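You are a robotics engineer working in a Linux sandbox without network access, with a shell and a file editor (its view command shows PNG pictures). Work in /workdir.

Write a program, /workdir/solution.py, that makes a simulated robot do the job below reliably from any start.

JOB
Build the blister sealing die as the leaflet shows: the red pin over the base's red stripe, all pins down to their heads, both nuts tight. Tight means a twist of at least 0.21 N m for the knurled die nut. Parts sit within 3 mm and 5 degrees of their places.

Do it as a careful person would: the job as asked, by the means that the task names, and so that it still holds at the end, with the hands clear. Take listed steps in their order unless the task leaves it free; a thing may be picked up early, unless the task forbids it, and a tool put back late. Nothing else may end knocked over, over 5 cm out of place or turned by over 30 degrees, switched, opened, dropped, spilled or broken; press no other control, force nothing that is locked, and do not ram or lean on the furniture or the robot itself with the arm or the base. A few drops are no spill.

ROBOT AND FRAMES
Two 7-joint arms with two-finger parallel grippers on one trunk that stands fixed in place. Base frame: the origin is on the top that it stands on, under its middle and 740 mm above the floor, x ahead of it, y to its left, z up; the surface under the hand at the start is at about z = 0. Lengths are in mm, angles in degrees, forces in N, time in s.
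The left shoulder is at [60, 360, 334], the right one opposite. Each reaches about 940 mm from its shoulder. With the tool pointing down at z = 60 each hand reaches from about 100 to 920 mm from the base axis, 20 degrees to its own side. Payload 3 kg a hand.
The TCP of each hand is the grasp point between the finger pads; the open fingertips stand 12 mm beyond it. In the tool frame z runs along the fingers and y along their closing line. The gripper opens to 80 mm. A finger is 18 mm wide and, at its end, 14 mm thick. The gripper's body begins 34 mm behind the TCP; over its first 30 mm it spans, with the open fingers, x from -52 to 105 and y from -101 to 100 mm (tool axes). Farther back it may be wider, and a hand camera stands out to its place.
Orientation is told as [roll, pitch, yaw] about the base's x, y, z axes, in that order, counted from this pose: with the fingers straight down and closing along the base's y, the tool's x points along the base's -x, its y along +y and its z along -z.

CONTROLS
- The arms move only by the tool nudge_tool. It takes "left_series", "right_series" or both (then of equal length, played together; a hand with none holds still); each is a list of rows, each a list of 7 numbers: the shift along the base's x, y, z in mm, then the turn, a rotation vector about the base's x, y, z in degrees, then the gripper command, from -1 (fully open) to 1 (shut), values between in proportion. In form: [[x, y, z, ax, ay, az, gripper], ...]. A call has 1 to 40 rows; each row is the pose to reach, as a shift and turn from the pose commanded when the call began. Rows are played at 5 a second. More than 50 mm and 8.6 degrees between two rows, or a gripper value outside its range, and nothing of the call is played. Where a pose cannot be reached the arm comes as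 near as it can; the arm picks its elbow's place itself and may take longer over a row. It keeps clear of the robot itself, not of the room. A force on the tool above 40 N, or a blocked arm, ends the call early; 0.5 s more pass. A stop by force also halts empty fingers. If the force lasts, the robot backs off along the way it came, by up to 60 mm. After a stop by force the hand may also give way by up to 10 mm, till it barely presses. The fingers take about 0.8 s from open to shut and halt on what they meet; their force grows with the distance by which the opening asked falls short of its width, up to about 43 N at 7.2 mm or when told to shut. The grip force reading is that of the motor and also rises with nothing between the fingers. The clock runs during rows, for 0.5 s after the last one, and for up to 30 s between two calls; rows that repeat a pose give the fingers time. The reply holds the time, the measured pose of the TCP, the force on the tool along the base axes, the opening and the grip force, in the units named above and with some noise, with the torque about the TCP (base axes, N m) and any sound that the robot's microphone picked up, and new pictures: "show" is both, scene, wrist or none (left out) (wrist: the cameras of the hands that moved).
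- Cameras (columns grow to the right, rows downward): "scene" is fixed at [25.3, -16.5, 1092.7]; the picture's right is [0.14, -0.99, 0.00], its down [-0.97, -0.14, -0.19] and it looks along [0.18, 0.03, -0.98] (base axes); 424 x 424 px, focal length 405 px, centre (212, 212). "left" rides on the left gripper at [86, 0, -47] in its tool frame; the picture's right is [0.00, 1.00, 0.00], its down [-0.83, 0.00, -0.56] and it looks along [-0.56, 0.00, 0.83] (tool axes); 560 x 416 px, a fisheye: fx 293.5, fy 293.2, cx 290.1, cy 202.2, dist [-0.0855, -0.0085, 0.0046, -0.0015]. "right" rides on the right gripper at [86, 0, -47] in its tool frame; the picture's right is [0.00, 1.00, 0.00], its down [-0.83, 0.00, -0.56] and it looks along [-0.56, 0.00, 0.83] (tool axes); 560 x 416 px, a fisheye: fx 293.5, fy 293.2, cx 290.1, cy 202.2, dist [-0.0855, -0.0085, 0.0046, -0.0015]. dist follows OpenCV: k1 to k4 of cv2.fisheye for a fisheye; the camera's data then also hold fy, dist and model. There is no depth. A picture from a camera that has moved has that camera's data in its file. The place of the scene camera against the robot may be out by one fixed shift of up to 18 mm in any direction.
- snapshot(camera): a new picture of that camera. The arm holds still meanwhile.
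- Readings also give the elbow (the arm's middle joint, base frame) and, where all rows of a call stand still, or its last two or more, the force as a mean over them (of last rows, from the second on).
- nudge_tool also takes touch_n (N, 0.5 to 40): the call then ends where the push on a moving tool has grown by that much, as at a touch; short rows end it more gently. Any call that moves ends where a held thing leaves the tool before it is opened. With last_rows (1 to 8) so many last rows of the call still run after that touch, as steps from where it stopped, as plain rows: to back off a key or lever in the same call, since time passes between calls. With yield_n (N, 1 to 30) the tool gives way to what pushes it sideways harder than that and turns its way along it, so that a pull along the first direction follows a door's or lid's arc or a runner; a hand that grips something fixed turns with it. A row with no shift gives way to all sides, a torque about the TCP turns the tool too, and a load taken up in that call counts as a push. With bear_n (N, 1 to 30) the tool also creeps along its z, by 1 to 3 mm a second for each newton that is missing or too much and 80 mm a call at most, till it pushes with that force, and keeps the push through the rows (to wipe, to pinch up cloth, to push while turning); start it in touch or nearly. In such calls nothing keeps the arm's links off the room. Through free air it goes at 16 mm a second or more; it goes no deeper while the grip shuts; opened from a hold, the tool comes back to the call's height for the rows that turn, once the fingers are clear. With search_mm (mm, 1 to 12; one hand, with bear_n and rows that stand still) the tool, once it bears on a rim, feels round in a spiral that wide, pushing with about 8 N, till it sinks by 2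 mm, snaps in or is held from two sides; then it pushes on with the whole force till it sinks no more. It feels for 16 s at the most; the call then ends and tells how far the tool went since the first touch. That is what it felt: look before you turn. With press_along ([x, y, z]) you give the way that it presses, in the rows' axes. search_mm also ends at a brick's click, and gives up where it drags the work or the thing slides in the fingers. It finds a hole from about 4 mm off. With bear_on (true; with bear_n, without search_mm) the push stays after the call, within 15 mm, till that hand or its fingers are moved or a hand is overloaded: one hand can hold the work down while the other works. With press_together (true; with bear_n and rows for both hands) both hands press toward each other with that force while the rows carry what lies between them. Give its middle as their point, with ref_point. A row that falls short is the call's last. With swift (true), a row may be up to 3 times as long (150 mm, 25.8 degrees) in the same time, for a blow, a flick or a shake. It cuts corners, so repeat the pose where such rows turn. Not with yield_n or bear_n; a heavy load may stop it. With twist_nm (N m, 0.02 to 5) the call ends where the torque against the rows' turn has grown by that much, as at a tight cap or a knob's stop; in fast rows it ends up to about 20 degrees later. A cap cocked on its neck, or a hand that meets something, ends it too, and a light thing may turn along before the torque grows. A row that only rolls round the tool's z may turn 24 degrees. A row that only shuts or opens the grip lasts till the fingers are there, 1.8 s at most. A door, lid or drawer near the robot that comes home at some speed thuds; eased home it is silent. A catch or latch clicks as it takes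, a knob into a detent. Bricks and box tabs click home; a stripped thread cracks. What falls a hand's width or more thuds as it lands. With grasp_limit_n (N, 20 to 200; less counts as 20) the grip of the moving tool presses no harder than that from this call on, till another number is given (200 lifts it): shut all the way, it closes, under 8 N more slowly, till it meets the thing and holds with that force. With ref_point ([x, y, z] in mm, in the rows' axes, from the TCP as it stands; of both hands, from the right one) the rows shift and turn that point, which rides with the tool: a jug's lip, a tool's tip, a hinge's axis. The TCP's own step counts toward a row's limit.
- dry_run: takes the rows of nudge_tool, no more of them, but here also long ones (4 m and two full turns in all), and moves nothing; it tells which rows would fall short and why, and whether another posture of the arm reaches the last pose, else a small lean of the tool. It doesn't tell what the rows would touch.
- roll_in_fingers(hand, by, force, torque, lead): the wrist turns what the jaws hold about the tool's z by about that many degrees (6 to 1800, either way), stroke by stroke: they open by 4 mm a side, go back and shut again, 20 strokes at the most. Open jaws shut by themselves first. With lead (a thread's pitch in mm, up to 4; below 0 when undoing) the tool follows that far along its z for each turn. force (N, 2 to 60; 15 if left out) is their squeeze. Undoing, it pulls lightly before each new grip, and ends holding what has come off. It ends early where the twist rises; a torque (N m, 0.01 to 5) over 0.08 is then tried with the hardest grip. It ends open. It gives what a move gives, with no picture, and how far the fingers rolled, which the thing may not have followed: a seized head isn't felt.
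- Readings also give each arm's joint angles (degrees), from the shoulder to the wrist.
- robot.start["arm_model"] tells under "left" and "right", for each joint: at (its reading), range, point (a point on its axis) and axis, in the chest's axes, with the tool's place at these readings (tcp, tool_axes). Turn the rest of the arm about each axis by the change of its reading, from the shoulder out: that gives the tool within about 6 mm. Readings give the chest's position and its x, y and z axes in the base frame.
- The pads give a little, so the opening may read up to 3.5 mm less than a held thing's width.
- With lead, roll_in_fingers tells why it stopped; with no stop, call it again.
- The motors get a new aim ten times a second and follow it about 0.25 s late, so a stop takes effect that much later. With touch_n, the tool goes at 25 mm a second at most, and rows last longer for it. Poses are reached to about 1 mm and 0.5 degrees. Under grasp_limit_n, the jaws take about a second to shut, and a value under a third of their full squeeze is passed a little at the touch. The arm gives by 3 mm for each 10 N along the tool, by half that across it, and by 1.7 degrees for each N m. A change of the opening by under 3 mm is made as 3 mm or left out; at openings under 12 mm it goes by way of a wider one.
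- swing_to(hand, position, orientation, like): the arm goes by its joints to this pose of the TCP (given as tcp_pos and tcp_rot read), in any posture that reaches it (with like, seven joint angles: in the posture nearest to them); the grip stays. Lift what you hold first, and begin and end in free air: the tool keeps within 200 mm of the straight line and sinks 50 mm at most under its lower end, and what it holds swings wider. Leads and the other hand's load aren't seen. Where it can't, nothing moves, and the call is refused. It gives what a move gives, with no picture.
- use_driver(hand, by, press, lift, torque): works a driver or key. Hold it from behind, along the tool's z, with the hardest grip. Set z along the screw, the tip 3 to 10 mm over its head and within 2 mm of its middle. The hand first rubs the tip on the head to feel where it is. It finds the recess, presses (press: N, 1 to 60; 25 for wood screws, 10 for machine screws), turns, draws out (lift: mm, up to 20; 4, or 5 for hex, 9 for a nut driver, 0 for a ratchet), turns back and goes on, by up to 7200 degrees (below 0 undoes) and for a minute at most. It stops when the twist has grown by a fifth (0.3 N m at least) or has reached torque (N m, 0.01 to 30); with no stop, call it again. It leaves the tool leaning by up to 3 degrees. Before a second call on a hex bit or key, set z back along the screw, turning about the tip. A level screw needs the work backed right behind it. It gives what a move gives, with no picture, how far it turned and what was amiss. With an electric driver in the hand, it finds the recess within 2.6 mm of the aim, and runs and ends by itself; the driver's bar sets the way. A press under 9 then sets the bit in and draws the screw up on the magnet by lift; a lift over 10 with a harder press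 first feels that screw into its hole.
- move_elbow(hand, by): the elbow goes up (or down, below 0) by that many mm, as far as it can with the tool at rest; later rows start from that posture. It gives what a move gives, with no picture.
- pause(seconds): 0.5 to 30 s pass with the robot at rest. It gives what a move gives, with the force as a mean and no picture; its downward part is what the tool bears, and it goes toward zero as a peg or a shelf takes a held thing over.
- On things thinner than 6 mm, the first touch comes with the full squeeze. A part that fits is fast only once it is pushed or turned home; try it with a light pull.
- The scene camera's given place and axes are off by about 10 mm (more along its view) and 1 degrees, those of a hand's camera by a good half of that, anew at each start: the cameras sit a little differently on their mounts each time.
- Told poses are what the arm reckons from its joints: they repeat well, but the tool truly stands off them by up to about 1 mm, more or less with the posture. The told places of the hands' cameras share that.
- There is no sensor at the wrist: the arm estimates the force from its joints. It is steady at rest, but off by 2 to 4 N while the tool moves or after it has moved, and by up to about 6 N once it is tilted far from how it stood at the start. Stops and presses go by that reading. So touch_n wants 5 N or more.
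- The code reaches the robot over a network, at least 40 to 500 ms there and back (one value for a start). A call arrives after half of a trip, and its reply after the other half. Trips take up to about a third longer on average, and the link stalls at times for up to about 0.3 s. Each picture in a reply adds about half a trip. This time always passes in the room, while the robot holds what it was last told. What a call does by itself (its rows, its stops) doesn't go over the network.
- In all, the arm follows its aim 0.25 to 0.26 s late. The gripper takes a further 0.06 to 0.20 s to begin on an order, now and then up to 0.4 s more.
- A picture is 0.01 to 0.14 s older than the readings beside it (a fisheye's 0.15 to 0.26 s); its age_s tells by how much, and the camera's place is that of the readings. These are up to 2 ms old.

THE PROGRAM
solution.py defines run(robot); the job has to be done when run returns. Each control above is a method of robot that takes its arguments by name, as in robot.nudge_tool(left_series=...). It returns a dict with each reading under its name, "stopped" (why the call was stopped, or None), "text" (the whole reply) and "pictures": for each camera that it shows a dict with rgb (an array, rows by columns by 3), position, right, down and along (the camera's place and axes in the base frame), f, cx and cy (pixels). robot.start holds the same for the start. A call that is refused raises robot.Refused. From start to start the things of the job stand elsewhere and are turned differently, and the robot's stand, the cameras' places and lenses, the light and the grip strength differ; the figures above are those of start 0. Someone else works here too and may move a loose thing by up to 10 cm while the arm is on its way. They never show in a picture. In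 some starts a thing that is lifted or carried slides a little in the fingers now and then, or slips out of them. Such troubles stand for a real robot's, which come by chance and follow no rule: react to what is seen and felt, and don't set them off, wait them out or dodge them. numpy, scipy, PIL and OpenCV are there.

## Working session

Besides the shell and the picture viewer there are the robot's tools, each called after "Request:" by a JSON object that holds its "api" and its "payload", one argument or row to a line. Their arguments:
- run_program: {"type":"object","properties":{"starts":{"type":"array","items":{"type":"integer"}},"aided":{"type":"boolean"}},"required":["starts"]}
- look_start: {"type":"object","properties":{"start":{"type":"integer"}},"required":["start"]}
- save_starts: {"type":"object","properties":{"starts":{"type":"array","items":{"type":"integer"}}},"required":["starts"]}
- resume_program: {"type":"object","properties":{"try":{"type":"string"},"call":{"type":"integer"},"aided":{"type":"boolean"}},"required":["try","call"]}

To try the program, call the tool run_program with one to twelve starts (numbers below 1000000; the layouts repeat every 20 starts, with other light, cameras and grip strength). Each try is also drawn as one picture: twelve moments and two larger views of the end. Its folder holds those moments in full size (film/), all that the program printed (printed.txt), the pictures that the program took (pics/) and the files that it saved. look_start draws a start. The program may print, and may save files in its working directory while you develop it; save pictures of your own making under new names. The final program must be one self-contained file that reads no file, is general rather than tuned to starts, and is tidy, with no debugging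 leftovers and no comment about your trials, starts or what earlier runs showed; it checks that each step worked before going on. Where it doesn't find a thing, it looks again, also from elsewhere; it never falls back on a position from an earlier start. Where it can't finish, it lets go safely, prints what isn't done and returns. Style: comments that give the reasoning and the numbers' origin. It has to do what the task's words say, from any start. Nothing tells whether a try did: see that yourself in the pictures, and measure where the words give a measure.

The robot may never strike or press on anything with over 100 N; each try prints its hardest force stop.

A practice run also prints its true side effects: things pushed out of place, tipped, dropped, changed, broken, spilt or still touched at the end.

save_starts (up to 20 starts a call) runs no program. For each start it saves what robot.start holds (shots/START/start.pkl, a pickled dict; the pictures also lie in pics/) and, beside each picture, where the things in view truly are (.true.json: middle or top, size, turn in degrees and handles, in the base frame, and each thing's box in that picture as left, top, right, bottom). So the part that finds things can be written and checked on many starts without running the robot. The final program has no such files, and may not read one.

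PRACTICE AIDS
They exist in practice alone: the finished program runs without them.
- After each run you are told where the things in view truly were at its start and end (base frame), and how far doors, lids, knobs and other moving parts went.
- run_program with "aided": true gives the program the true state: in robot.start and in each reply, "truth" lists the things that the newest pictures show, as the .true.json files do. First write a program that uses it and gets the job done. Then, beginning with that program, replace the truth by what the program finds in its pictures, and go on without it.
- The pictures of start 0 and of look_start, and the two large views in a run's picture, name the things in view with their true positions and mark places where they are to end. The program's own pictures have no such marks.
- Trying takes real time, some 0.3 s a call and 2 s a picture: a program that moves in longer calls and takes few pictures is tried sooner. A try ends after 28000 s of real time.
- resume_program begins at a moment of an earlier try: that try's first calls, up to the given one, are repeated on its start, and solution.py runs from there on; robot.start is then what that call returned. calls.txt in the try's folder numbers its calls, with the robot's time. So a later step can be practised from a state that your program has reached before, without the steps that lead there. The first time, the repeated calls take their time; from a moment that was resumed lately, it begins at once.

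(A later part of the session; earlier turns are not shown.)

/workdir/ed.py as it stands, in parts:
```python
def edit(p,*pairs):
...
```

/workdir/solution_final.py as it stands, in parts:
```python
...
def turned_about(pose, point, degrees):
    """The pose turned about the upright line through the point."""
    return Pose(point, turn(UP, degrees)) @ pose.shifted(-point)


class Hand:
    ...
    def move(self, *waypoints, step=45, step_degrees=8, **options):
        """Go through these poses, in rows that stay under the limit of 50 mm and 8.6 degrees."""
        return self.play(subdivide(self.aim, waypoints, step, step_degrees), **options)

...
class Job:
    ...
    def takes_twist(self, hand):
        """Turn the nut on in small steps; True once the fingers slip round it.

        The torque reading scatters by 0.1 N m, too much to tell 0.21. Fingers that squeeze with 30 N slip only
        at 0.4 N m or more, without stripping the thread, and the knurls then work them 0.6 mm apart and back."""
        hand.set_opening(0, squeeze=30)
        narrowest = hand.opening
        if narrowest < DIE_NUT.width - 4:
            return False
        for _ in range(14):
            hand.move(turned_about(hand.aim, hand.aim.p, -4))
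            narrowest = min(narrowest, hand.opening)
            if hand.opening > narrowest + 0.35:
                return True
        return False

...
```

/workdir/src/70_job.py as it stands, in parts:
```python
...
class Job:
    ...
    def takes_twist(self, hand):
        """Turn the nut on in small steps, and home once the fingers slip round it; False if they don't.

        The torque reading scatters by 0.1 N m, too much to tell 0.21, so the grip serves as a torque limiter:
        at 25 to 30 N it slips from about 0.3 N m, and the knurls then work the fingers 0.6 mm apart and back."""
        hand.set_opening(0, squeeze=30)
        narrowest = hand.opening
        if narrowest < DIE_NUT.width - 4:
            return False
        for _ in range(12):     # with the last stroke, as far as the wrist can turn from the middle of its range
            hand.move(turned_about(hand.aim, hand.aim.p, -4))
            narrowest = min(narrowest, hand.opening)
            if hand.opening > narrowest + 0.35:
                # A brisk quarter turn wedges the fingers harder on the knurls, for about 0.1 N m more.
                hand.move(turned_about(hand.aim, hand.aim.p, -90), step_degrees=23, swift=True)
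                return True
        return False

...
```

```bash
cd /workdir && ls runs | tail -40; ls runs/036_start75 | head -20; cat t17.py; cat t19.py; cat t22.py; cat mk.sh
```

```text
029_start50
029_start51
029_start53
029_start56
029_start57
030_start40
030_start44
030_start45
030_start47
030_start52
030_start54
030_start55
030_start58
030_start59
030_start61
031_start100
031_start101
031_start102
031_start103
031_start104
031_start105
031_start106
031_start107
031_start108
031_start109
032_start107
033_start107
034_start107
035_start107
036_start70
036_start71
036_start72
036_start73
036_start74
036_start75
036_start76
036_start77
036_start78
036_start79
037_start75
calls.txt
film
film.png
log.txt
pics
printed.txt
solution.py
state_next_action_104.pkl
state_next_action_140.pkl
state_next_action_170.pkl
state_next_action_207.pkl
state_next_action_236.pkl
state_next_action_264.pkl
state_next_action_297.pkl
state_next_action_329.pkl
state_next_action_364.pkl
state_next_action_391.pkl
state_next_action_472.pkl
state_next_action_502.pkl
state_next_action_529.pkl
# end pictures of a batch: the die from the last review, and both nuts enlarged
from dev import *
import json,os
BASES={100:(300,20),101:(250,-80),102:(250,-30),103:(300,20),104:(300,20),105:(250,-30),106:(300,-80),107:(300,-80),108:(250,-130),109:(300,-80)}
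def load(p):
    j=json.load(open(p[:-4]+'.json')); j['rgb']=np.array(Image.open(p).convert('RGB'))
    cam=np.column_stack([j['right'],j['down'],j['along']]); mount=np.column_stack([[0,1,0],[-.83,0,-.56],[-.56,0,.83]])
    R=Rotation.from_matrix(cam@np.linalg.inv(mount)).as_matrix()
    return View(j,Pose(vec(j['position'])-R@CAMERA_PLACE,R),80,np.zeros(6))
def cut(v,p,w,h,s):
    u=v.project(vec(p)[None])[0]
    return cv2.resize(cv2.getRectSubPix(v.rgb,(w,h),(float(u[0]),float(u[1]))),None,fx=s,fy=s,interpolation=cv2.INTER_CUBIC)
tiles=[]
for s,(x,y) in BASES.items():
    A=sorted(glob.glob(f'runs/031_start{s}/pics/*.png'),key=lambda p:int(os.path.basename(p).split('_')[0]))
    P=A[-5:]; side=P[-1].split('_')[-1]
    V=[load(p) for p in P]
    C=[v for v in (load(p) for p in A[3:26] if p.endswith(side)) if v.tool.p[2]<260][:5]
    err,base,q=calibrate(C,Pose([x,y,12],turn(UP,-90)))
    for v in V: v.correct(err)
    out=[]
    for stud in STUD_HOLES:
        up=fit_seated(V,DIE_NUT,base@Pose(vec(stud,STACK)),13)
        down=fit_seated(V,DIE_NUT,base@Pose(vec(stud,STACK+16),turn([1,0,0],180)),13)
        out.append(f"up {up[0]:.2f} dz {up[1].p[2]-base.p[2]-STACK:+.1f} / over {down[0]:.2f}")
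    print(s,f'q {q:.2f}',' | '.join(out),flush=True)
    im=cut(V[0],[x,y,45],420,210,1.5); cv2.putText(im,str(s),(6,22),0,0.8,(255,255,0),2); tiles.append(im)
grid(tiles,2)
# both spacers on their studs in the pictures taken right after they were let go; calls at the end of each tightening
exec(open('t17.py').read().split('tiles=[]')[0])
for s,(x,y) in BASES.items():
    A=sorted(glob.glob(f'runs/031_start{s}/pics/*.png'),key=lambda p:int(os.path.basename(p).split('_')[0]))
    cal={}
    for side in ('left.png','right.png'):
        C=[v for v in (load(p) for p in A[3:26] if p.endswith(side)) if v.tool.p[2]<260][:5]
        cal[side]=calibrate(C,Pose([x,y,12],turn(UP,-90)))
    best=[0,0]
    for p in A[19:(130 if s==106 else 45)]:
        j=json.load(open(p[:-4]+'.json'))
        if j['position'][2]>260: continue
        err,base,_=cal[p.split('_')[-1]]; v=load(p); v.correct(err)
        for k,stud in enumerate(STUD_HOLES):
            sc,pose=fit_seated([v],DIE_SPACER,base@Pose(vec(stud,0)),1)
            best[k]=max(best[k],sc)
    print(s,'spacers',np.round(best,2),flush=True)
import glob,re,numpy as np
gains=[];peaks=[]
for d in sorted(glob.glob('runs/036_start*/log.txt')):
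    rows=[]
    for l in open(d):
        m=re.search(r'TWIST \[(\S*)\] (\S+) (\S+) (\S+) (\w+) (\w+)',l)
        if m: rows.append((float(m[1] or 'nan'),*map(float,m.group(2,3,4)),m[5]=='True',m[6]=='True'))
        if 'takes_twist' in l:
            if 'True' in l:
                w=lambda a:(a+180)%360-180
                gain=w(rows[-2][0]-rows[-1][0]); gains.append(gain)
                print(d[9:16],f"grip {rows[-1][3]:.0f} steps {len(rows)-2} slow +{w(rows[0][0]-rows[-2][0]):.0f} brisk +{gain:.0f} crack {any(r[5] for r in rows)} Tz",' '.join(f"{r[1]:.2f}" for r in rows[-6:]),'| w',' '.join(f"{r[2]}" for r in rows[-6:]))
            else: print(d[9:16],'   not yet')
            rows=[]
print('gain',np.nanmin(gains),np.nanmean(gains),np.nanmax(gains),len(gains))
#!/bin/sh
cd /workdir; cat src/*.py devconf.py devtools.py > solution.py; python -m pyflakes solution.py 2>/dev/null | head; python -c "import ast;ast.parse(open('/workdir/solution.py').read())"; cat devconf.py
```

```bash
cd /workdir && ls src && grep -n "def set_opening" -A32 src/*.py && grep -n "def move" -A28 src/*.py && grep -n "def play" -A45 src/*.py && grep -n "swift" src/*.py
```

```text
00_head.py
10_geom.py
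20_view.py
30_shapes.py
40_calib.py
42_room.py
44_find.py
50_hand.py
60_plan.py
70_job.py
src/50_hand.py:164:    def set_opening(self, width, squeeze=200):
src/50_hand.py-165-        self.prepare(width)
src/50_hand.py-166-        self.play([self.aim], grasp_limit_n=squeeze)
src/50_hand.py-167-
src/50_hand.py-168-    def roll(self, **options):
src/50_hand.py-169-        self.note(self.robot.roll_in_fingers(hand=self.side, **options))
src/50_hand.py-170-        self.aim = self.pose
src/50_hand.py-171-        self.prepare(self.opening)
src/50_hand.py-172-
src/50_hand.py-173-    def retire(self, goal, heights):
src/50_hand.py-174-        """Go to this high pose, and there bring the elbow back over the line from shoulder to hand,
src/50_hand.py-175-        from where the arm has the most ways open."""
src/50_hand.py-176-        try:
src/50_hand.py-177-            self.travel(goal, heights)
src/50_hand.py-178-        except Trouble:     # where the rows can't get there, the swing still can, from above all things
src/50_hand.py-179-            self.go(Pose(vec(self.aim.p[:2], goal.p[2]), self.aim.R))
src/50_hand.py-180-        heading = -self.sign * self.polar(goal)[0]
src/50_hand.py-181-        with contextlib.suppress(self.robot.Refused):
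src/50_hand.py-182-            self.note(self.robot.swing_to(hand=self.side, position=goal.p.tolist(), orientation=[0, 0, 0],
src/50_hand.py-183-                                          like=[heading, -30, 0, 135, 0, 75, heading]))
src/50_hand.py-184-            self.aim = self.pose
src/50_hand.py-185-
src/50_hand.py-186-    def look(self):
src/50_hand.py-187-        self.note(self.robot.pause(seconds=0.5))    # a picture is up to 0.26 s old; the arm must be still by then
src/50_hand.py-188-        picture = self.robot.snapshot(camera=self.side)["pictures"][self.side]
src/50_hand.py-189-        return View(picture, self.pose, self.opening, self.mount_error)
src/50_hand.py-190-
src/50_hand.py-191-    def reach(self, *legs):
src/50_hand.py-192-        """How many of these legs the arm can follow to their ends; its elbow may lag a little on a long one."""
src/50_hand.py-193-        legs = [[*thinned(leg, 9), leg[-1]] for leg in legs]
src/50_hand.py-194-        text = self.robot.dry_run(**self.rows(sum(legs, [])))["text"]
src/50_hand.py-195-        short = [int(row) for row in re.findall(r"\d+", " ".join(re.findall(r"fall short: row ([\d, ]+)", text)))]
src/50_hand.py-196-        ends = np.cumsum([len(leg) for leg in legs])
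src/20_view.py:155:    def moved(six):
src/20_view.py-156-        return centred.nudged(vec(axes @ six[:3], axes @ six[3:])) @ back
src/20_view.py-157-
src/20_view.py-158-    for reach in reaches:
src/20_view.py-159-        matches = [match_edges(v, shape, moved(x), reach) for v in views]
src/20_view.py-160-        weight = np.concatenate([m[3] for m in matches])
src/20_view.py-161-        if len(weight) < 12:
src/20_view.py-162-            return pose, 0.0
src/20_view.py-163-
src/20_view.py-164-        def residuals(six):
src/20_view.py-165-            tried = moved(six)
src/20_view.py-166-            return np.concatenate([((v.project(tried.apply(points)) - target) * normals).sum(1)
src/20_view.py-167-                                   for v, (points, target, normals, _) in zip(views, matches)])
src/20_view.py-168-
src/20_view.py-169-        x = robust_solve(residuals, x, spread, weight, 0.3 * reach)
src/20_view.py-170-    return moved(x), float(np.mean(np.sqrt(weight) * (np.abs(residuals(x)) < 0.8)))
src/20_view.py-171-
src/20_view.py-172-
--
src/50_hand.py:137:    def move(self, *waypoints, step=45, step_degrees=8, **options):
src/50_hand.py-138-        """Go through these poses, in rows that stay under the limit of 50 mm and 8.6 degrees."""
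src/50_hand.py-139-        return self.play(subdivide(self.aim, waypoints, step, step_degrees), **options)
src/50_hand.py-140-
src/50_hand.py-141-    def go(self, *waypoints, **options):
src/50_hand.py-142-        if not self.move(*waypoints, **options):
src/50_hand.py-143-            self.shunned.append((waypoints[-1], 3))
src/50_hand.py-144-            raise Trouble(f"the {self.side} arm was held up: {self.stopped or 'out of reach'}")
src/50_hand.py-145-
src/50_hand.py-146-    def feel(self, shift, force, step):
src/50_hand.py-147-        """Shift the tool so, unless the force comes first; gives how much of the way is left."""
src/50_hand.py-148-        start, way = self.aim, unit(shift)
src/50_hand.py-149-        self.move(start.shifted(shift), step=step, touch_n=force)
src/50_hand.py-150-        gone = (self.pose.p - start.p) @ way
src/50_hand.py-151-        if "row's line" in self.stopped:
src/50_hand.py-152-            self.aim = start.shifted(gone * way)
src/50_hand.py-153-        return length(shift) - gone
src/50_hand.py-154-
src/50_hand.py-155-    def feel_to(self, z, force, step):
src/50_hand.py-156-        """Straight up or down to this height, unless the force comes first; gives the height reached."""
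src/50_hand.py-157-        self.feel((z - self.aim.p[2]) * UP, force, step)
src/50_hand.py-158-        return self.pose.p[2]
src/50_hand.py-159-
src/50_hand.py-160-    def prepare(self, width):
src/50_hand.py-161-        """Have the jaws go to this opening during the next move."""
src/50_hand.py-162-        self.grip = float(np.clip(1 - width / 40, -1, 1))
src/50_hand.py-163-
src/50_hand.py-164-    def set_opening(self, width, squeeze=200):
src/50_hand.py-165-        self.prepare(width)
src/50_hand.py:121:    def play(self, poses, **options):
src/50_hand.py-122-        """Play these rows; True if the tool got to the last one."""
src/50_hand.py-123-        for first in range(0, len(poses), 20):      # 20 rows turn by less than 180 degrees
src/50_hand.py-124-            part = poses[first:first + 20]
src/50_hand.py-125-            there = self.send(part, **options)
src/50_hand.py-126-            if not (there or options or self.stopped) and within(self.pose, part[-1], 45, 8):
src/50_hand.py-127-                there = self.send(part[-1:] * 3)        # gives a lagging elbow time to come round
src/50_hand.py-128-            if not there:
src/50_hand.py-129-                return False
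src/50_hand.py-130-        return True
src/50_hand.py-131-
src/50_hand.py-132-    def check_load(self):
src/50_hand.py-133-        if self.load and self.opening < self.load.kind.span(self.held) - 5:
src/50_hand.py-134-            name, self.load = self.load.kind.name, None
src/50_hand.py-135-            raise Trouble(f"the {name} slipped out of the fingers", self.pose.p)
src/50_hand.py-136-
src/50_hand.py-137-    def move(self, *waypoints, step=45, step_degrees=8, **options):
src/50_hand.py-138-        """Go through these poses, in rows that stay under the limit of 50 mm and 8.6 degrees."""
src/50_hand.py-139-        return self.play(subdivide(self.aim, waypoints, step, step_degrees), **options)
src/50_hand.py-140-
src/50_hand.py-141-    def go(self, *waypoints, **options):
src/50_hand.py-142-        if not self.move(*waypoints, **options):
src/50_hand.py-143-            self.shunned.append((waypoints[-1], 3))
src/50_hand.py-144-            raise Trouble(f"the {self.side} arm was held up: {self.stopped or 'out of reach'}")
src/50_hand.py-145-
src/50_hand.py-146-    def feel(self, shift, force, step):
src/50_hand.py-147-        """Shift the tool so, unless the force comes first; gives how much of the way is left."""
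src/50_hand.py-148-        start, way = self.aim, unit(shift)
src/50_hand.py-149-        self.move(start.shifted(shift), step=step, touch_n=force)
src/50_hand.py-150-        gone = (self.pose.p - start.p) @ way
src/50_hand.py-151-        if "row's line" in self.stopped:
src/50_hand.py-152-            self.aim = start.shifted(gone * way)
src/50_hand.py-153-        return length(shift) - gone
src/50_hand.py-154-
src/50_hand.py-155-    def feel_to(self, z, force, step):
src/50_hand.py-156-        """Straight up or down to this height, unless the force comes first; gives the height reached."""
src/50_hand.py-157-        self.feel((z - self.aim.p[2]) * UP, force, step)
src/50_hand.py-158-        return self.pose.p[2]
src/50_hand.py-159-
src/50_hand.py-160-    def prepare(self, width):
src/50_hand.py-161-        """Have the jaws go to this opening during the next move."""
src/50_hand.py-162-        self.grip = float(np.clip(1 - width / 40, -1, 1))
src/50_hand.py-163-
src/50_hand.py-164-    def set_opening(self, width, squeeze=200):
src/50_hand.py-165-        self.prepare(width)
src/50_hand.py-166-        self.play([self.aim], grasp_limit_n=squeeze)
src/70_job.py:534:                hand.move(turned_about(hand.aim, hand.aim.p, -90), step_degrees=23, swift=True)
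```

```bash
cd /workdir && grep -n "def takes_twist" -A24 runs/036_start75/solution.py | head -60; python t22.py | cut -c1-200; cat runs/037_start75/printed.txt | cut -c1-260 | head -60
```

```text
1902:    def takes_twist(self, hand):
1903-        """Turn the nut on in small steps, and home once the fingers slip round it; False if they don't.
1904-
1905-        The torque reading scatters by 0.1 N m, too much to tell 0.21, so the grip serves as a torque limiter:
1906-        at 25 to 30 N it slips from about 0.3 N m, and the knurls then work the fingers 0.6 mm apart and back."""
1907-        hand.set_opening(0, squeeze=30)
1908-        narrowest = hand.opening
1909-        if narrowest < DIE_NUT.width - 4:
1910-            return False
1911-        for _ in range(14):
1912-            hand.move(turned_about(hand.aim, hand.aim.p, -4))
1913-            narrowest = min(narrowest, hand.opening)
1914-            if hand.opening > narrowest + 0.35:
1915-                # A brisk stroke over two knurls wedges the fingers harder, for about 0.1 N m more.
1916-                hand.move(turned_about(hand.aim, hand.aim.p, -45), step_degrees=23, swift=True)
1917-                return True
1918-        return False
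1919-
1920-    def tighten(self, seat):
1921-        """One go of 2 mm on the nut's way of 8; the fingers may creep up it, so each go starts with a look."""
1922-        hand, height = self.fingers_round_nut(seat)
1923-        self.turns[seat] += 1
1924-        # A picture tells the height to 1 mm as a rule; after six goes, a poorer one must do.
1925-        if height < (1.5 if self.turns[seat] <= 6 else 4) and self.takes_twist(hand):
1926-            self.tight.add(seat)
start70    not yet
start70 grip 29 steps 5 slow +0 brisk +0 crack False Tz 0.28 0.19 0.36 0.39 0.29 0.17 | w 29.2 29.0 28.7 28.7 29.1 29.2
start70    not yet
start70 grip 28 steps 8 slow +1 brisk +0 crack False Tz 0.06 -0.02 0.36 0.22 0.36 -0.02 | w 29.1 28.7 28.7 29.0 29.2 29.1
start71    not yet
start71 grip 31 steps 2 slow +0 brisk +3 crack False Tz 0.05 0.29 0.15 0.04 | w 28.9 29.1 29.4 29.1
start71    not yet
start71 grip 31 steps 2 slow +2 brisk +0 crack False Tz -0.13 0.37 0.40 0.11 | w 28.6 28.6 29.1 29.4
start72    not yet
start72 grip 31 steps 2 slow +1 brisk +0 crack False Tz -0.18 0.48 0.61 0.39 | w 28.6 28.7 29.0 29.3
start72    not yet
start72 grip 27 steps 6 slow +1 brisk +2 crack False Tz 0.34 0.22 0.54 0.56 0.48 0.05 | w 29.1 28.7 28.7 29.0 29.3 29.3
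start73    not yet
start73 grip 33 steps 5 slow +2 brisk +1 crack False Tz -0.07 0.22 0.39 0.29 0.16 -0.02 | w 28.8 28.6 28.6 28.9 29.1 29.1
start73    not yet
start73 grip 33 steps 4 slow +2 brisk +0 crack False Tz 0.01 -0.07 0.35 0.33 0.11 -0.07 | w 28.9 28.7 28.6 28.7 29.1 29.1
start74    not yet
start74 grip 27 steps 6 slow +2 brisk +1 crack False Tz -0.02 0.30 0.36 0.25 0.27 0.07 | w 29.0 28.8 28.8 29.0 29.5 29.0
start74    not yet
start74 grip 27 steps 7 slow +3 brisk +0 crack False Tz 0.03 0.32 0.37 0.23 0.16 -0.14 | w 28.8 28.8 28.8 29.0 29.5 29.2
start75    not yet
start75 grip 21 steps 1 slow +0 brisk +1 crack False Tz 0.21 0.26 0.14 | w 29.2 29.6 28.9
start75    not yet
start75 grip 22 steps 7 slow +0 brisk +0 crack False Tz 0.22 0.59 0.30 0.09 0.09 0.19 | w 28.9 28.9 29.2 29.2 29.6 28.9
start76    not yet
start76 grip 31 steps 4 slow +5 brisk +1 crack False Tz -0.04 0.17 0.44 0.36 0.26 -0.12 | w 28.6 28.6 28.6 28.9 29.2 28.9
start76    not yet
start76 grip 31 steps 5 slow +1 brisk +0 crack False Tz 0.14 -0.04 0.18 0.33 0.28 -0.15 | w 29.2 28.9 28.6 28.9 29.2 29.2
start77    not yet
start77    not yet
start77 grip 28 steps 5 slow +3 brisk +1 crack False Tz 0.20 0.17 0.38 0.38 0.31 0.04 | w 28.8 28.8 28.8 29.1 29.4 29.1
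start77    not yet
start77 grip 28 steps 8 slow +0 brisk +1 crack False Tz 0.13 0.37 0.53 0.52 0.31 0.13 | w 29.1 28.8 28.8 29.1 29.4 29.1
start78    not yet
start78 grip 27 steps 10 slow +4 brisk +0 crack False Tz 0.60 0.35 0.75 0.49 0.43 0.23 | w 28.8 28.8 28.8 29.1 29.4 28.8
start78    not yet
start78 grip 28 steps 2 slow +0 brisk +0 crack False Tz 0.20 0.61 0.48 0.09 | w 28.8 29.1 29.4 28.8
start79 grip 26 steps 4 slow +0 brisk +0 crack False Tz -0.08 0.04 0.41 0.37 0.29 -0.02 | w 29.2 28.8 28.8 29.0 29.2 29.2
start79    not yet
start79 grip 29 steps 3 slow +1 brisk +1 crack False Tz 0.06 0.45 0.60 0.40 0.17 | w 28.8 28.8 29.0 29.2 29.2
gain 0.0 0.6 3.0 20
-12 as left [52.0]
   after slow redo [47.0]
   takes_twist True [47.0] g 25.6 q7 -107.9  False
   takes_twist True [46.0] g 26.3 q7 -112.2  False
Traceback (most recent call last):
  File "solution.py", line 2025, in run
    hand,_=job.fingers_round_nut(seat); c=seat.home(hand).p; first=r.snapshot(camera=hand.side); home=hand.aim
           ~~~~~~~~~~~~~~~~~~~~~^^^^^^
  File "solution.py", line 1888, in fingers_round_nut
    self.travel(hand, upright(hand).raised(HOVER))
    ~~~~~~~~~~~^^^^^^^^^^^^^^^^^^^^^^^^^^^^^^^^^^^
  File "solution.py", line 1446, in travel
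    hand.travel(goal, self.airspace(hand.load))
    ~~~~~~~~~~~^^^^^^^^^^^^^^^^^^^^^^^^^^^^^^^^
  File "solution.py", line 1138, in travel
    self.go(goal, step=30)
    ~~~~~~~^^^^^^^^^^^^^^^
  File "solution.py", line 1019, in go
    raise Trouble(f"the {self.side} arm was held up: {self.stopped or 'out of reach'}")
<run_path>.Trouble: the left arm was held up: out of reach
```

```bash
cd /workdir && python - <<'E'
from ed import edit
edit('src/70_job.py',
('''        """Turn the nut on in small steps, and home once the fingers slip round it; False if they don't.

        The torque reading scatters by 0.1 N m, too much to tell 0.21, so the grip serves as a torque limiter:
        at 25 to 30 N it slips from about 0.3 N m, and the knurls then work the fingers 0.6 mm apart and back."""''',
'''        """Turn the nut on in small steps; True once the fingers slip round it.

        The torque reading scatters by 0.1 N m, too much to tell 0.21, so the grip serves as a torque limiter: held
        to 30 N, it slips at about 0.3 to 0.7 N m, and the knurls then work the fingers 0.6 mm apart and back."""'''),
('''        for _ in range(12):     # with the last stroke, as far as the wrist can turn from the middle of its range
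''','''        for _ in range(14):
'''),
('''                # A brisk quarter turn wedges the fingers harder on the knurls, for about 0.1 N m more.
                hand.move(turned_about(hand.aim, hand.aim.p, -90), step_degrees=23, swift=True)
''','''                # The twist peaks once a knurl (22 degrees); two more make sure that the nut has had the peak.
                hand.move(turned_about(hand.aim, hand.aim.p, -44), step_degrees=4)
'''))
E
cat src/*.py > solution.py && python -m pyflakes solution.py; awk 'length>120' solution.py | wc -l; diff solution.py solution_final.py; wc solution.py; grep -n -i "debug\|trial\|start [0-9]\|open(\|pickle\|truth" solution.py; cp -r src src_038
```

```text
0
1905,1906c1905,1906
<         The torque reading scatters by 0.1 N m, too much to tell 0.21, so the grip serves as a torque limiter: held
<         to 30 N, it slips at about 0.3 to 0.7 N m, and the knurls then work the fingers 0.6 mm apart and back."""
---
>         The torque reading scatters by 0.1 N m, too much to tell 0.21. Fingers that squeeze with 30 N slip only
>         at 0.4 N m or more, without stripping the thread, and the knurls then work them 0.6 mm apart and back."""
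1915,1916d1914
<                 # The twist peaks once a knurl (22 degrees); two more make sure that the nut has had the peak.
<                 hand.move(turned_about(hand.aim, hand.aim.p, -44), step_degrees=4)
  1999  12865 102289 solution.py
python3.13: No module named pyflakes
```

Request:
{"api": "run_program", "payload": {
  "starts": [110,111,112,113,114,115,116,117,118,119],
  "aided": false
}}

```text
start 110: the program ran to its end; ended at 1340 s after 605 calls; force stops 0; side effects: none; picture: runs/038_start110/film.png
truly, at the start (base frame, mm): brown cavity plate middle [230.0, 205.0, 21.0], turned -90.0 degrees; orange sealing gasket middle [230.0, -465.0, 19.0], turned -90.0 degrees; brass guide pin middle [423.0, -36.0, 18.0], turned -83.0 degrees; brass guide pin middle [356.0, -141.0, 18.0], turned 26.0 degrees; brass guide pin middle [174.0, -4.0, 18.0], turned -129.0 degrees; die spacer middle [380.0, -315.0, 18.0], turned -100.0 degrees; die spacer middle [371.0, -364.0, 18.0], turned -100.0 degrees; knurled die nut middle [362.0, -413.0, 12.0], turned -100.0 degrees; knurled die nut middle [352.0, -468.0, 12.0], turned -100.0 degrees; leaflet middle [544.0, -133.0, 133.0], turned -90.0 degrees; die parts tray middle [365.0, -394.0, 6.0], turned -100.0 degrees
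truly, at the end (base frame, mm): brown cavity plate middle [250.0, -129.0, 45.0], turned -90.0 degrees; orange sealing gasket middle [250.0, -129.0, 53.0], turned -90.0 degrees; brass guide pin middle [294.0, -169.0, 55.0], turned -173.0 degrees; brass guide pin middle [294.0, -90.0, 55.0], turned 23.0 degrees; brass guide pin middle [206.0, -129.0, 55.0], turned -67.0 degrees; red stop pin middle [250.0, -201.0, 55.0], turned 161.0 degrees; die spacer middle [250.0, -247.0, 26.0], turned -87.0 degrees; knurled die nut middle [250.0, -12.0, 63.0], turned 123.0 degrees; knurled die nut middle [250.0, -248.0, 63.0], turned -37.0 degrees; die parts tray middle [365.0, -394.0, 6.0], turned -100.0 degrees
The die is built and both nuts are tight.

start 111: the program ran to its end; ended at 1216 s after 664 calls; force stops 0; side effects: none; picture: runs/038_start111/film.png
truly, at the start (base frame, mm): brown cavity plate middle [280.0, 205.0, 21.0], turned -90.0 degrees; orange sealing gasket middle [280.0, -465.0, 19.0], turned -90.0 degrees; brass guide pin middle [582.0, 127.0, 18.0], turned 82.0 degrees; brass guide pin middle [237.0, 44.0, 18.0], turned -5.0 degrees; red stop pin middle [408.0, -177.0, 18.0], turned 126.0 degrees; die spacer middle [394.0, -320.0, 18.0], turned -86.0 degrees; die spacer middle [397.0, -370.0, 18.0], turned -86.0 degrees; knurled die nut middle [400.0, -420.0, 12.0], turned -86.0 degrees; knurled die nut middle [404.0, -475.0, 12.0], turned -86.0 degrees; leaflet middle [598.0, -134.0, 133.0], turned -88.0 degrees; die parts tray middle [399.0, -400.0, 6.0], turned -86.0 degrees
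truly, at the end (base frame, mm): brown cavity plate middle [300.0, -130.0, 45.0], turned -90.0 degrees; orange sealing gasket middle [299.0, -130.0, 53.0], turned -90.0 degrees; brass guide pin middle [256.0, -130.0, 55.0], turned 37.0 degrees; brass guide pin middle [343.0, -170.0, 55.0], turned -1.0 degrees; brass guide pin middle [344.0, -90.0, 55.0], turned -15.0 degrees; red stop pin middle [299.0, -202.0, 55.0], turned 51.0 degrees; die spacer middle [299.0, -248.0, 26.0], turned -116.0 degrees; knurled die nut middle [300.0, -12.0, 63.0], turned 65.0 degrees; knurled die nut middle [300.0, -248.0, 63.0], turned 153.0 degrees; die parts tray middle [399.0, -400.0, 6.0], turned -86.0 degrees
the gasket slipped out of the fingers
The die is built and both nuts are tight.

start 112: the program ran to its end; ended at 1170 s after 588 calls; force stops 0; side effects: none; picture: runs/038_start112/film.png
truly, at the start (base frame, mm): brown cavity plate middle [230.0, 205.0, 21.0], turned -90.0 degrees; orange sealing gasket middle [230.0, -465.0, 19.0], turned -90.0 degrees; brass guide pin middle [313.0, -58.0, 16.0], turned 13.0 degrees; brass guide pin middle [502.0, 119.0, 18.0], turned -78.0 degrees; brass guide pin middle [406.0, -24.0, 18.0], turned -177.0 degrees; red stop pin middle [464.0, 144.0, 18.0], turned -153.0 degrees; die spacer middle [383.0, -220.0, 18.0], turned -93.0 degrees; die spacer middle [380.0, -270.0, 18.0], turned -93.0 degrees; knurled die nut middle [378.0, -319.0, 12.0], turned -93.0 degrees; knurled die nut middle [375.0, -374.0, 12.0], turned -93.0 degrees; leaflet middle [565.0, -182.0, 133.0], turned -91.0 degrees; die parts tray middle [379.0, -300.0, 6.0], turned -93.0 degrees
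truly, at the end (base frame, mm): brown cavity plate middle [250.0, -129.0, 45.0], turned -90.0 degrees; orange sealing gasket middle [251.0, -129.0, 52.0], turned -90.0 degrees; brass guide pin middle [206.0, -129.0, 55.0], turned 75.0 degrees; brass guide pin middle [295.0, -169.0, 55.0], turned -138.0 degrees; brass guide pin middle [295.0, -89.0, 55.0], turned 108.0 degrees; red stop pin middle [251.0, -201.0, 55.0], turned 162.0 degrees; die spacer middle [250.0, -248.0, 26.0], turned -108.0 degrees; knurled die nut middle [250.0, -248.0, 63.0], turned 34.0 degrees; knurled die nut middle [250.0, -12.0, 63.0], turned 66.0 degrees
The die is built and both nuts are tight.

start 113: the program ran to its end; ended at 1477 s after 717 calls; force stops 0; side effects: none; picture: runs/038_start113/film.png
truly, at the start (base frame, mm): brown cavity plate middle [230.0, 205.0, 21.0], turned -90.0 degrees; orange sealing gasket middle [230.0, -465.0, 19.0], turned -90.0 degrees; brass guide pin middle [161.0, -44.0, 18.0], turned 82.0 degrees; brass guide pin middle [409.0, 89.0, 18.0], turned -36.0 degrees; brass guide pin middle [392.0, -206.0, 18.0], turned 141.0 degrees; red stop pin middle [314.0, 73.0, 18.0], turned -118.0 degrees; die spacer middle [363.0, -336.0, 18.0], turned -94.0 degrees; die spacer middle [359.0, -385.0, 18.0], turned -94.0 degrees; knurled die nut middle [355.0, -435.0, 12.0], turned -94.0 degrees; knurled die nut middle [351.0, -490.0, 12.0], turned -94.0 degrees; die parts tray middle [357.0, -415.0, 6.0], turned -94.0 degrees; leaflet middle [530.0, -152.0, 133.0], turned -87.0 degrees
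truly, at the end (base frame, mm): brown cavity plate middle [250.0, -129.0, 45.0], turned -90.0 degrees; orange sealing gasket middle [250.0, -130.0, 53.0], turned -90.0 degrees; brass guide pin middle [206.0, -129.0, 55.0], turned 124.0 degrees; brass guide pin middle [294.0, -169.0, 55.0], turned -95.0 degrees; brass guide pin middle [294.0, -89.0, 55.0], turned 46.0 degrees; red stop pin middle [250.0, -202.0, 55.0], turned -87.0 degrees; die spacer middle [250.0, -247.0, 26.0], turned -151.0 degrees; knurled die nut middle [250.0, -12.0, 63.0], turned 63.0 degrees; knurled die nut middle [250.0, -248.0, 63.0], turned -100.0 degrees; die parts tray middle [357.0, -415.0, 6.0], turned -94.0 degrees
the nut slipped out of the fingers
The die is built and both nuts are tight.

start 114: the program ran to its end; ended at 1590 s after 848 calls; force stops 3, the hardest at 40 N; side effects: none; picture: runs/038_start114/film.png
truly, at the start (base frame, mm): brown cavity plate middle [280.0, 205.0, 21.0], turned -90.0 degrees; orange sealing gasket middle [280.0, -465.0, 19.0], turned -90.0 degrees; brass guide pin middle [237.0, 35.0, 18.0], turned -6.0 degrees; brass guide pin middle [478.0, -96.0, 18.0], turned 8.0 degrees; brass guide pin middle [492.0, 200.0, 18.0], turned 136.0 degrees; red stop pin middle [425.0, -67.0, 18.0], turned 72.0 degrees; die spacer middle [422.0, -334.0, 18.0], turned -87.0 degrees; die spacer middle [425.0, -384.0, 18.0], turned -87.0 degrees; knurled die nut middle [428.0, -434.0, 12.0], turned -87.0 degrees; knurled die nut middle [431.0, -489.0, 12.0], turned -87.0 degrees; leaflet middle [604.0, -173.0, 133.0], turned -91.0 degrees; die parts tray middle [427.0, -414.0, 6.0], turned -87.0 degrees
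truly, at the end (base frame, mm): brown cavity plate middle [300.0, -129.0, 45.0], turned -90.0 degrees; orange sealing gasket middle [300.0, -129.0, 52.0], turned -90.0 degrees; brass guide pin middle [344.0, -89.0, 55.0], turned -21.0 degrees; brass guide pin middle [344.0, -170.0, 55.0], turned 51.0 degrees; brass guide pin middle [256.0, -129.0, 55.0], turned 76.0 degrees; red stop pin middle [300.0, -201.0, 55.0], turned 72.0 degrees; die spacer middle [299.0, -247.0, 26.0], turned -120.0 degrees; knurled die nut middle [300.0, -12.0, 63.0], turned -172.0 degrees; knurled die nut middle [300.0, -248.0, 63.0], turned 5.0 degrees; die parts tray middle [427.0, -414.0, 6.0], turned -87.0 degrees
the nut slipped out of the fingers
the nut slipped out of the fingers
The die is built and both nuts are tight.

start 115: the program ran to its end; ended at 1330 s after 600 calls; force stops 0; side effects: none; picture: runs/038_start115/film.png
truly, at the start (base frame, mm): brown cavity plate middle [230.0, 205.0, 21.0], turned -90.0 degrees; orange sealing gasket middle [230.0, -465.0, 19.0], turned -90.0 degrees; brass guide pin middle [453.0, 145.0, 18.0], turned -132.0 degrees; brass guide pin middle [298.0, 26.0, 18.0], turned -134.0 degrees; brass guide pin middle [28.0, 146.0, 18.0], turned 140.0 degrees; red stop pin middle [420.0, 51.0, 18.0], turned -11.0 degrees; die spacer middle [386.0, -346.0, 18.0], turned -90.0 degrees; die spacer middle [386.0, -396.0, 18.0], turned -90.0 degrees; knurled die nut middle [386.0, -446.0, 12.0], turned -90.0 degrees; knurled die nut middle [386.0, -501.0, 12.0], turned -90.0 degrees; die parts tray middle [386.0, -426.0, 6.0], turned -90.0 degrees; leaflet middle [566.0, -93.0, 133.0], turned -90.0 degrees
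truly, at the end (base frame, mm): brown cavity plate middle [250.0, -129.0, 45.0], turned -90.0 degrees; orange sealing gasket middle [250.0, -129.0, 53.0], turned -90.0 degrees; brass guide pin middle [294.0, -169.0, 55.0], turned -161.0 degrees; brass guide pin middle [206.0, -130.0, 55.0], turned -154.0 degrees; brass guide pin middle [294.0, -89.0, 55.0], turned 95.0 degrees; red stop pin middle [250.0, -201.0, 55.0], turned -105.0 degrees; die spacer middle [249.0, -248.0, 26.0], turned -136.0 degrees; knurled die nut middle [250.0, -12.0, 63.0], turned 64.0 degrees; knurled die nut middle [250.0, -248.0, 63.0], turned 30.0 degrees; die parts tray middle [386.0, -426.0, 6.0], turned -90.0 degrees
The die is built and both nuts are tight.

start 116: the program ran to its end; ended at 1533 s after 738 calls; force stops 0; side effects: none; picture: runs/038_start116/film.png
truly, at the start (base frame, mm): brown cavity plate middle [280.0, 305.0, 21.0], turned -90.0 degrees; orange sealing gasket middle [280.0, -365.0, 19.0], turned -90.0 degrees; brass guide pin middle [240.0, 114.0, 18.0], turned -122.0 degrees; brass guide pin middle [393.0, -3.0, 18.0], turned -154.0 degrees; brass guide pin middle [449.0, 172.0, 18.0], turned 114.0 degrees; red stop pin middle [378.0, 361.0, 18.0], turned 19.0 degrees; die spacer middle [430.0, -206.0, 18.0], turned -100.0 degrees; die spacer middle [422.0, -255.0, 18.0], turned -100.0 degrees; knurled die nut middle [414.0, -305.0, 12.0], turned -100.0 degrees; knurled die nut middle [405.0, -359.0, 12.0], turned -100.0 degrees; leaflet middle [599.0, -30.0, 133.0], turned -90.0 degrees; die parts tray middle [417.0, -285.0, 6.0], turned -100.0 degrees
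truly, at the end (base frame, mm): brown cavity plate middle [300.0, -30.0, 45.0], turned -90.0 degrees; orange sealing gasket middle [300.0, -30.0, 53.0], turned -90.0 degrees; brass guide pin middle [344.0, -70.0, 55.0], turned -171.0 degrees; brass guide pin middle [343.0, 11.0, 55.0], turned -102.0 degrees; brass guide pin middle [256.0, -30.0, 55.0], turned 11.0 degrees; red stop pin middle [299.0, -102.0, 55.0], turned -40.0 degrees; die spacer middle [301.0, -148.0, 26.0], turned -99.0 degrees; knurled die nut middle [300.0, -148.0, 63.0], turned 37.0 degrees; knurled die nut middle [300.0, 88.0, 63.0], turned 56.0 degrees
the gasket slipped out of the fingers
the brass pin slipped out of the fingers
The die is built and both nuts are tight.

start 117: the program ran to its end; ended at 1041 s after 561 calls; force stops 0; side effects: none; picture: runs/038_start117/film.png
truly, at the start (base frame, mm): brown cavity plate middle [280.0, 355.0, 21.0], turned -90.0 degrees; orange sealing gasket middle [280.0, -315.0, 19.0], turned -90.0 degrees; brass guide pin middle [404.0, -43.0, 18.0], turned 151.0 degrees; brass guide pin middle [363.0, 232.0, 18.0], turned -98.0 degrees; die spacer middle [410.0, -160.0, 18.0], turned -79.0 degrees; die spacer middle [419.0, -209.0, 18.0], turned -79.0 degrees; knurled die nut middle [429.0, -259.0, 12.0], turned -79.0 degrees; knurled die nut middle [439.0, -313.0, 12.0], turned -79.0 degrees; leaflet middle [606.0, 4.0, 133.0], turned -89.0 degrees; die parts tray middle [425.0, -239.0, 6.0], turned -79.0 degrees
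truly, at the end (base frame, mm): brown cavity plate middle [300.0, 20.0, 45.0], turned -90.0 degrees; orange sealing gasket middle [300.0, 20.0, 53.0], turned -90.0 degrees; brass guide pin middle [344.0, -20.0, 55.0], turned -92.0 degrees; brass guide pin middle [344.0, 60.0, 55.0], turned 122.0 degrees; brass guide pin middle [256.0, 20.0, 55.0], turned 160.0 degrees; red stop pin middle [300.0, -52.0, 55.0], turned -91.0 degrees; die spacer middle [300.0, -97.0, 26.0], turned -75.0 degrees; knurled die nut middle [300.0, -98.0, 63.0], turned 38.0 degrees; knurled die nut middle [300.0, 138.0, 63.0], turned 66.0 degrees
The die is built and both nuts are tight.

start 118: the program ran to its end; ended at 1668 s after 886 calls; force stops 0; side effects: none; picture: runs/038_start118/film.png
truly, at the start (base frame, mm): brown cavity plate middle [280.0, 205.0, 21.0], turned -90.0 degrees; orange sealing gasket middle [280.0, -465.0, 19.0], turned -90.0 degrees; brass guide pin middle [383.0, 59.0, 18.0], turned -19.0 degrees; brass guide pin middle [436.0, -152.0, 18.0], turned 8.0 degrees; brass guide pin middle [369.0, 23.0, 18.0], turned 60.0 degrees; red stop pin middle [377.0, -124.0, 18.0], turned 1.0 degrees; die spacer middle [413.0, -320.0, 18.0], turned -87.0 degrees; die spacer middle [415.0, -369.0, 18.0], turned -87.0 degrees; knurled die nut middle [418.0, -419.0, 12.0], turned -87.0 degrees; knurled die nut middle [420.0, -474.0, 12.0], turned -87.0 degrees; leaflet middle [604.0, -87.0, 133.0], turned -94.0 degrees; die parts tray middle [417.0, -399.0, 6.0], turned -87.0 degrees
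truly, at the end (base frame, mm): brown cavity plate middle [300.0, -130.0, 45.0], turned -90.0 degrees; orange sealing gasket middle [299.0, -130.0, 53.0], turned -90.0 degrees; brass guide pin middle [343.0, -170.0, 55.0], turned -79.0 degrees; brass guide pin middle [255.0, -130.0, 55.0], turned 38.0 degrees; brass guide pin middle [343.0, -90.0, 55.0], turned 89.0 degrees; red stop pin middle [299.0, -202.0, 55.0], turned 85.0 degrees; die spacer middle [300.0, -249.0, 26.0], turned -117.0 degrees; knurled die nut middle [300.0, -12.0, 63.0], turned 9.0 degrees; knurled die nut middle [300.0, -248.0, 63.0], turned 170.0 degrees; die parts tray middle [417.0, -399.0, 6.0], turned -87.0 degrees
the red pin slipped out of the fingers
the nut slipped out of the fingers
the nut slipped out of the fingers
the nut is not where it was seen
The die is built and both nuts are tight.

start 119: the program ran to its end; ended at 1237 s after 634 calls; force stops 0; side effects: none; picture: runs/038_start119/film.png
truly, at the start (base frame, mm): brown cavity plate middle [280.0, 255.0, 21.0], turned -90.0 degrees; orange sealing gasket middle [280.0, -415.0, 19.0], turned -90.0 degrees; brass guide pin middle [372.0, 237.0, 18.0], turned 15.0 degrees; brass guide pin middle [235.0, -196.0, 18.0], turned -149.0 degrees; red stop pin middle [388.0, -47.0, 18.0], turned 42.0 degrees; die spacer middle [394.0, -263.0, 18.0], turned -86.0 degrees; die spacer middle [398.0, -313.0, 18.0], turned -86.0 degrees; knurled die nut middle [402.0, -363.0, 12.0], turned -86.0 degrees; knurled die nut middle [406.0, -417.0, 12.0], turned -86.0 degrees; die parts tray middle [400.0, -343.0, 6.0], turned -86.0 degrees; leaflet middle [550.0, 37.0, 133.0], turned -86.0 degrees
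truly, at the end (base frame, mm): brown cavity plate middle [301.0, -80.0, 45.0], turned -90.0 degrees; orange sealing gasket middle [301.0, -80.0, 53.0], turned -90.0 degrees; brass guide pin middle [257.0, -79.0, 55.0], turned -120.0 degrees; brass guide pin middle [344.0, -40.0, 55.0], turned -170.0 degrees; brass guide pin middle [345.0, -119.0, 55.0], turned 101.0 degrees; red stop pin middle [301.0, -151.0, 55.0], turned -68.0 degrees; die spacer middle [300.0, -197.0, 26.0], turned -85.0 degrees; knurled die nut middle [300.0, 38.0, 63.0], turned 127.0 degrees; knurled die nut middle [300.0, -198.0, 63.0], turned 1.0 degrees
the nut is not where it was seen
The die is built and both nuts are tight.
```

```bash
cd /workdir && cmp solution.py <(cat src_038/*.py) && cmp solution.py runs/038_start110/solution.py && echo same
sed -e "s/^BASES=.*/BASES={110:(250,-130),111:(300,-130),112:(250,-130),113:(250,-130),114:(300,-130),115:(250,-130),116:(300,-30),117:(300,20),118:(300,-130),119:(300,-80)}/" -e "s/031_start/038_start/" t17.py > t17b.py
sed -e "s/t17.py/t17b.py/" -e "s/031_start/038_start/" -e "s/(130 if s==106 else 45)/45/" t19.py > t19b.py
ulimit -v 3000000; timeout 270 python t17b.py; timeout 270 python t19b.py; cmp solution.py <(cat src_038/*.py) && echo same
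```

```text
same
110 q 0.95 up 0.85 dz +0.6 / over 0.46 | up 0.87 dz +0.5 / over 0.44
111 q 0.97 up 0.87 dz +1.0 / over 0.46 | up 0.88 dz +0.4 / over 0.43
112 q 0.95 up 0.86 dz +1.0 / over 0.44 | up 0.84 dz +0.5 / over 0.44
113 q 0.97 up 0.84 dz +0.8 / over 0.45 | up 0.86 dz +0.7 / over 0.43
114 q 0.96 up 0.83 dz +0.2 / over 0.45 | up 0.77 dz -0.1 / over 0.41
115 q 0.95 up 0.83 dz +0.1 / over 0.44 | up 0.80 dz -0.1 / over 0.43
116 q 0.97 up 0.80 dz +0.0 / over 0.41 | up 0.87 dz -0.1 / over 0.46
117 q 0.97 up 0.75 dz -0.3 / over 0.41 | up 0.80 dz -0.7 / over 0.43
118 q 0.96 up 0.86 dz +0.2 / over 0.45 | up 0.85 dz -0.1 / over 0.45
119 q 0.95 up 0.88 dz +0.9 / over 0.45 | up 0.84 dz +0.4 / over 0.42
110 spacers [0.55 0.58]
111 spacers [0.72 0.7 ]
112 spacers [0.62 0.54]
113 spacers [0.62 0.8 ]
114 spacers [0.69 0.68]
115 spacers [0.64 0.67]
116 spacers [0.65 0.43]
117 spacers [0.6 0.6]
118 spacers [0.65 0.72]
119 spacers [0.57 0.61]
same
```

```bash
cd /workdir && ls runs/038_start114; grep -n -i "crack\|thud\|force" runs/038_start114/calls.txt | cut -c1-220 | head -12; for s in 110 111 112 113 114 115 116 117 118 119; do echo $s $(grep -il crack runs/038_start$s/*.txt | wc -l) $(grep -c slipped runs/038_start$s/printed.txt); done; head -5 runs/038_start114/calls.txt | cut -c1-250
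```

```text
calls.txt
film
film.png
pics
printed.txt
solution.py
110 0 0
111 0 1
112 0 0
113 0 1
114 0 2
115 0 0
116 0 2
117 0 0
118 0 3
119 0 0
1 1.0 s nudge_tool
2 2.1 s nudge_tool
3 6.2 s nudge_tool
4 7.7 s swing_to
5 7.8 s dry_run
```

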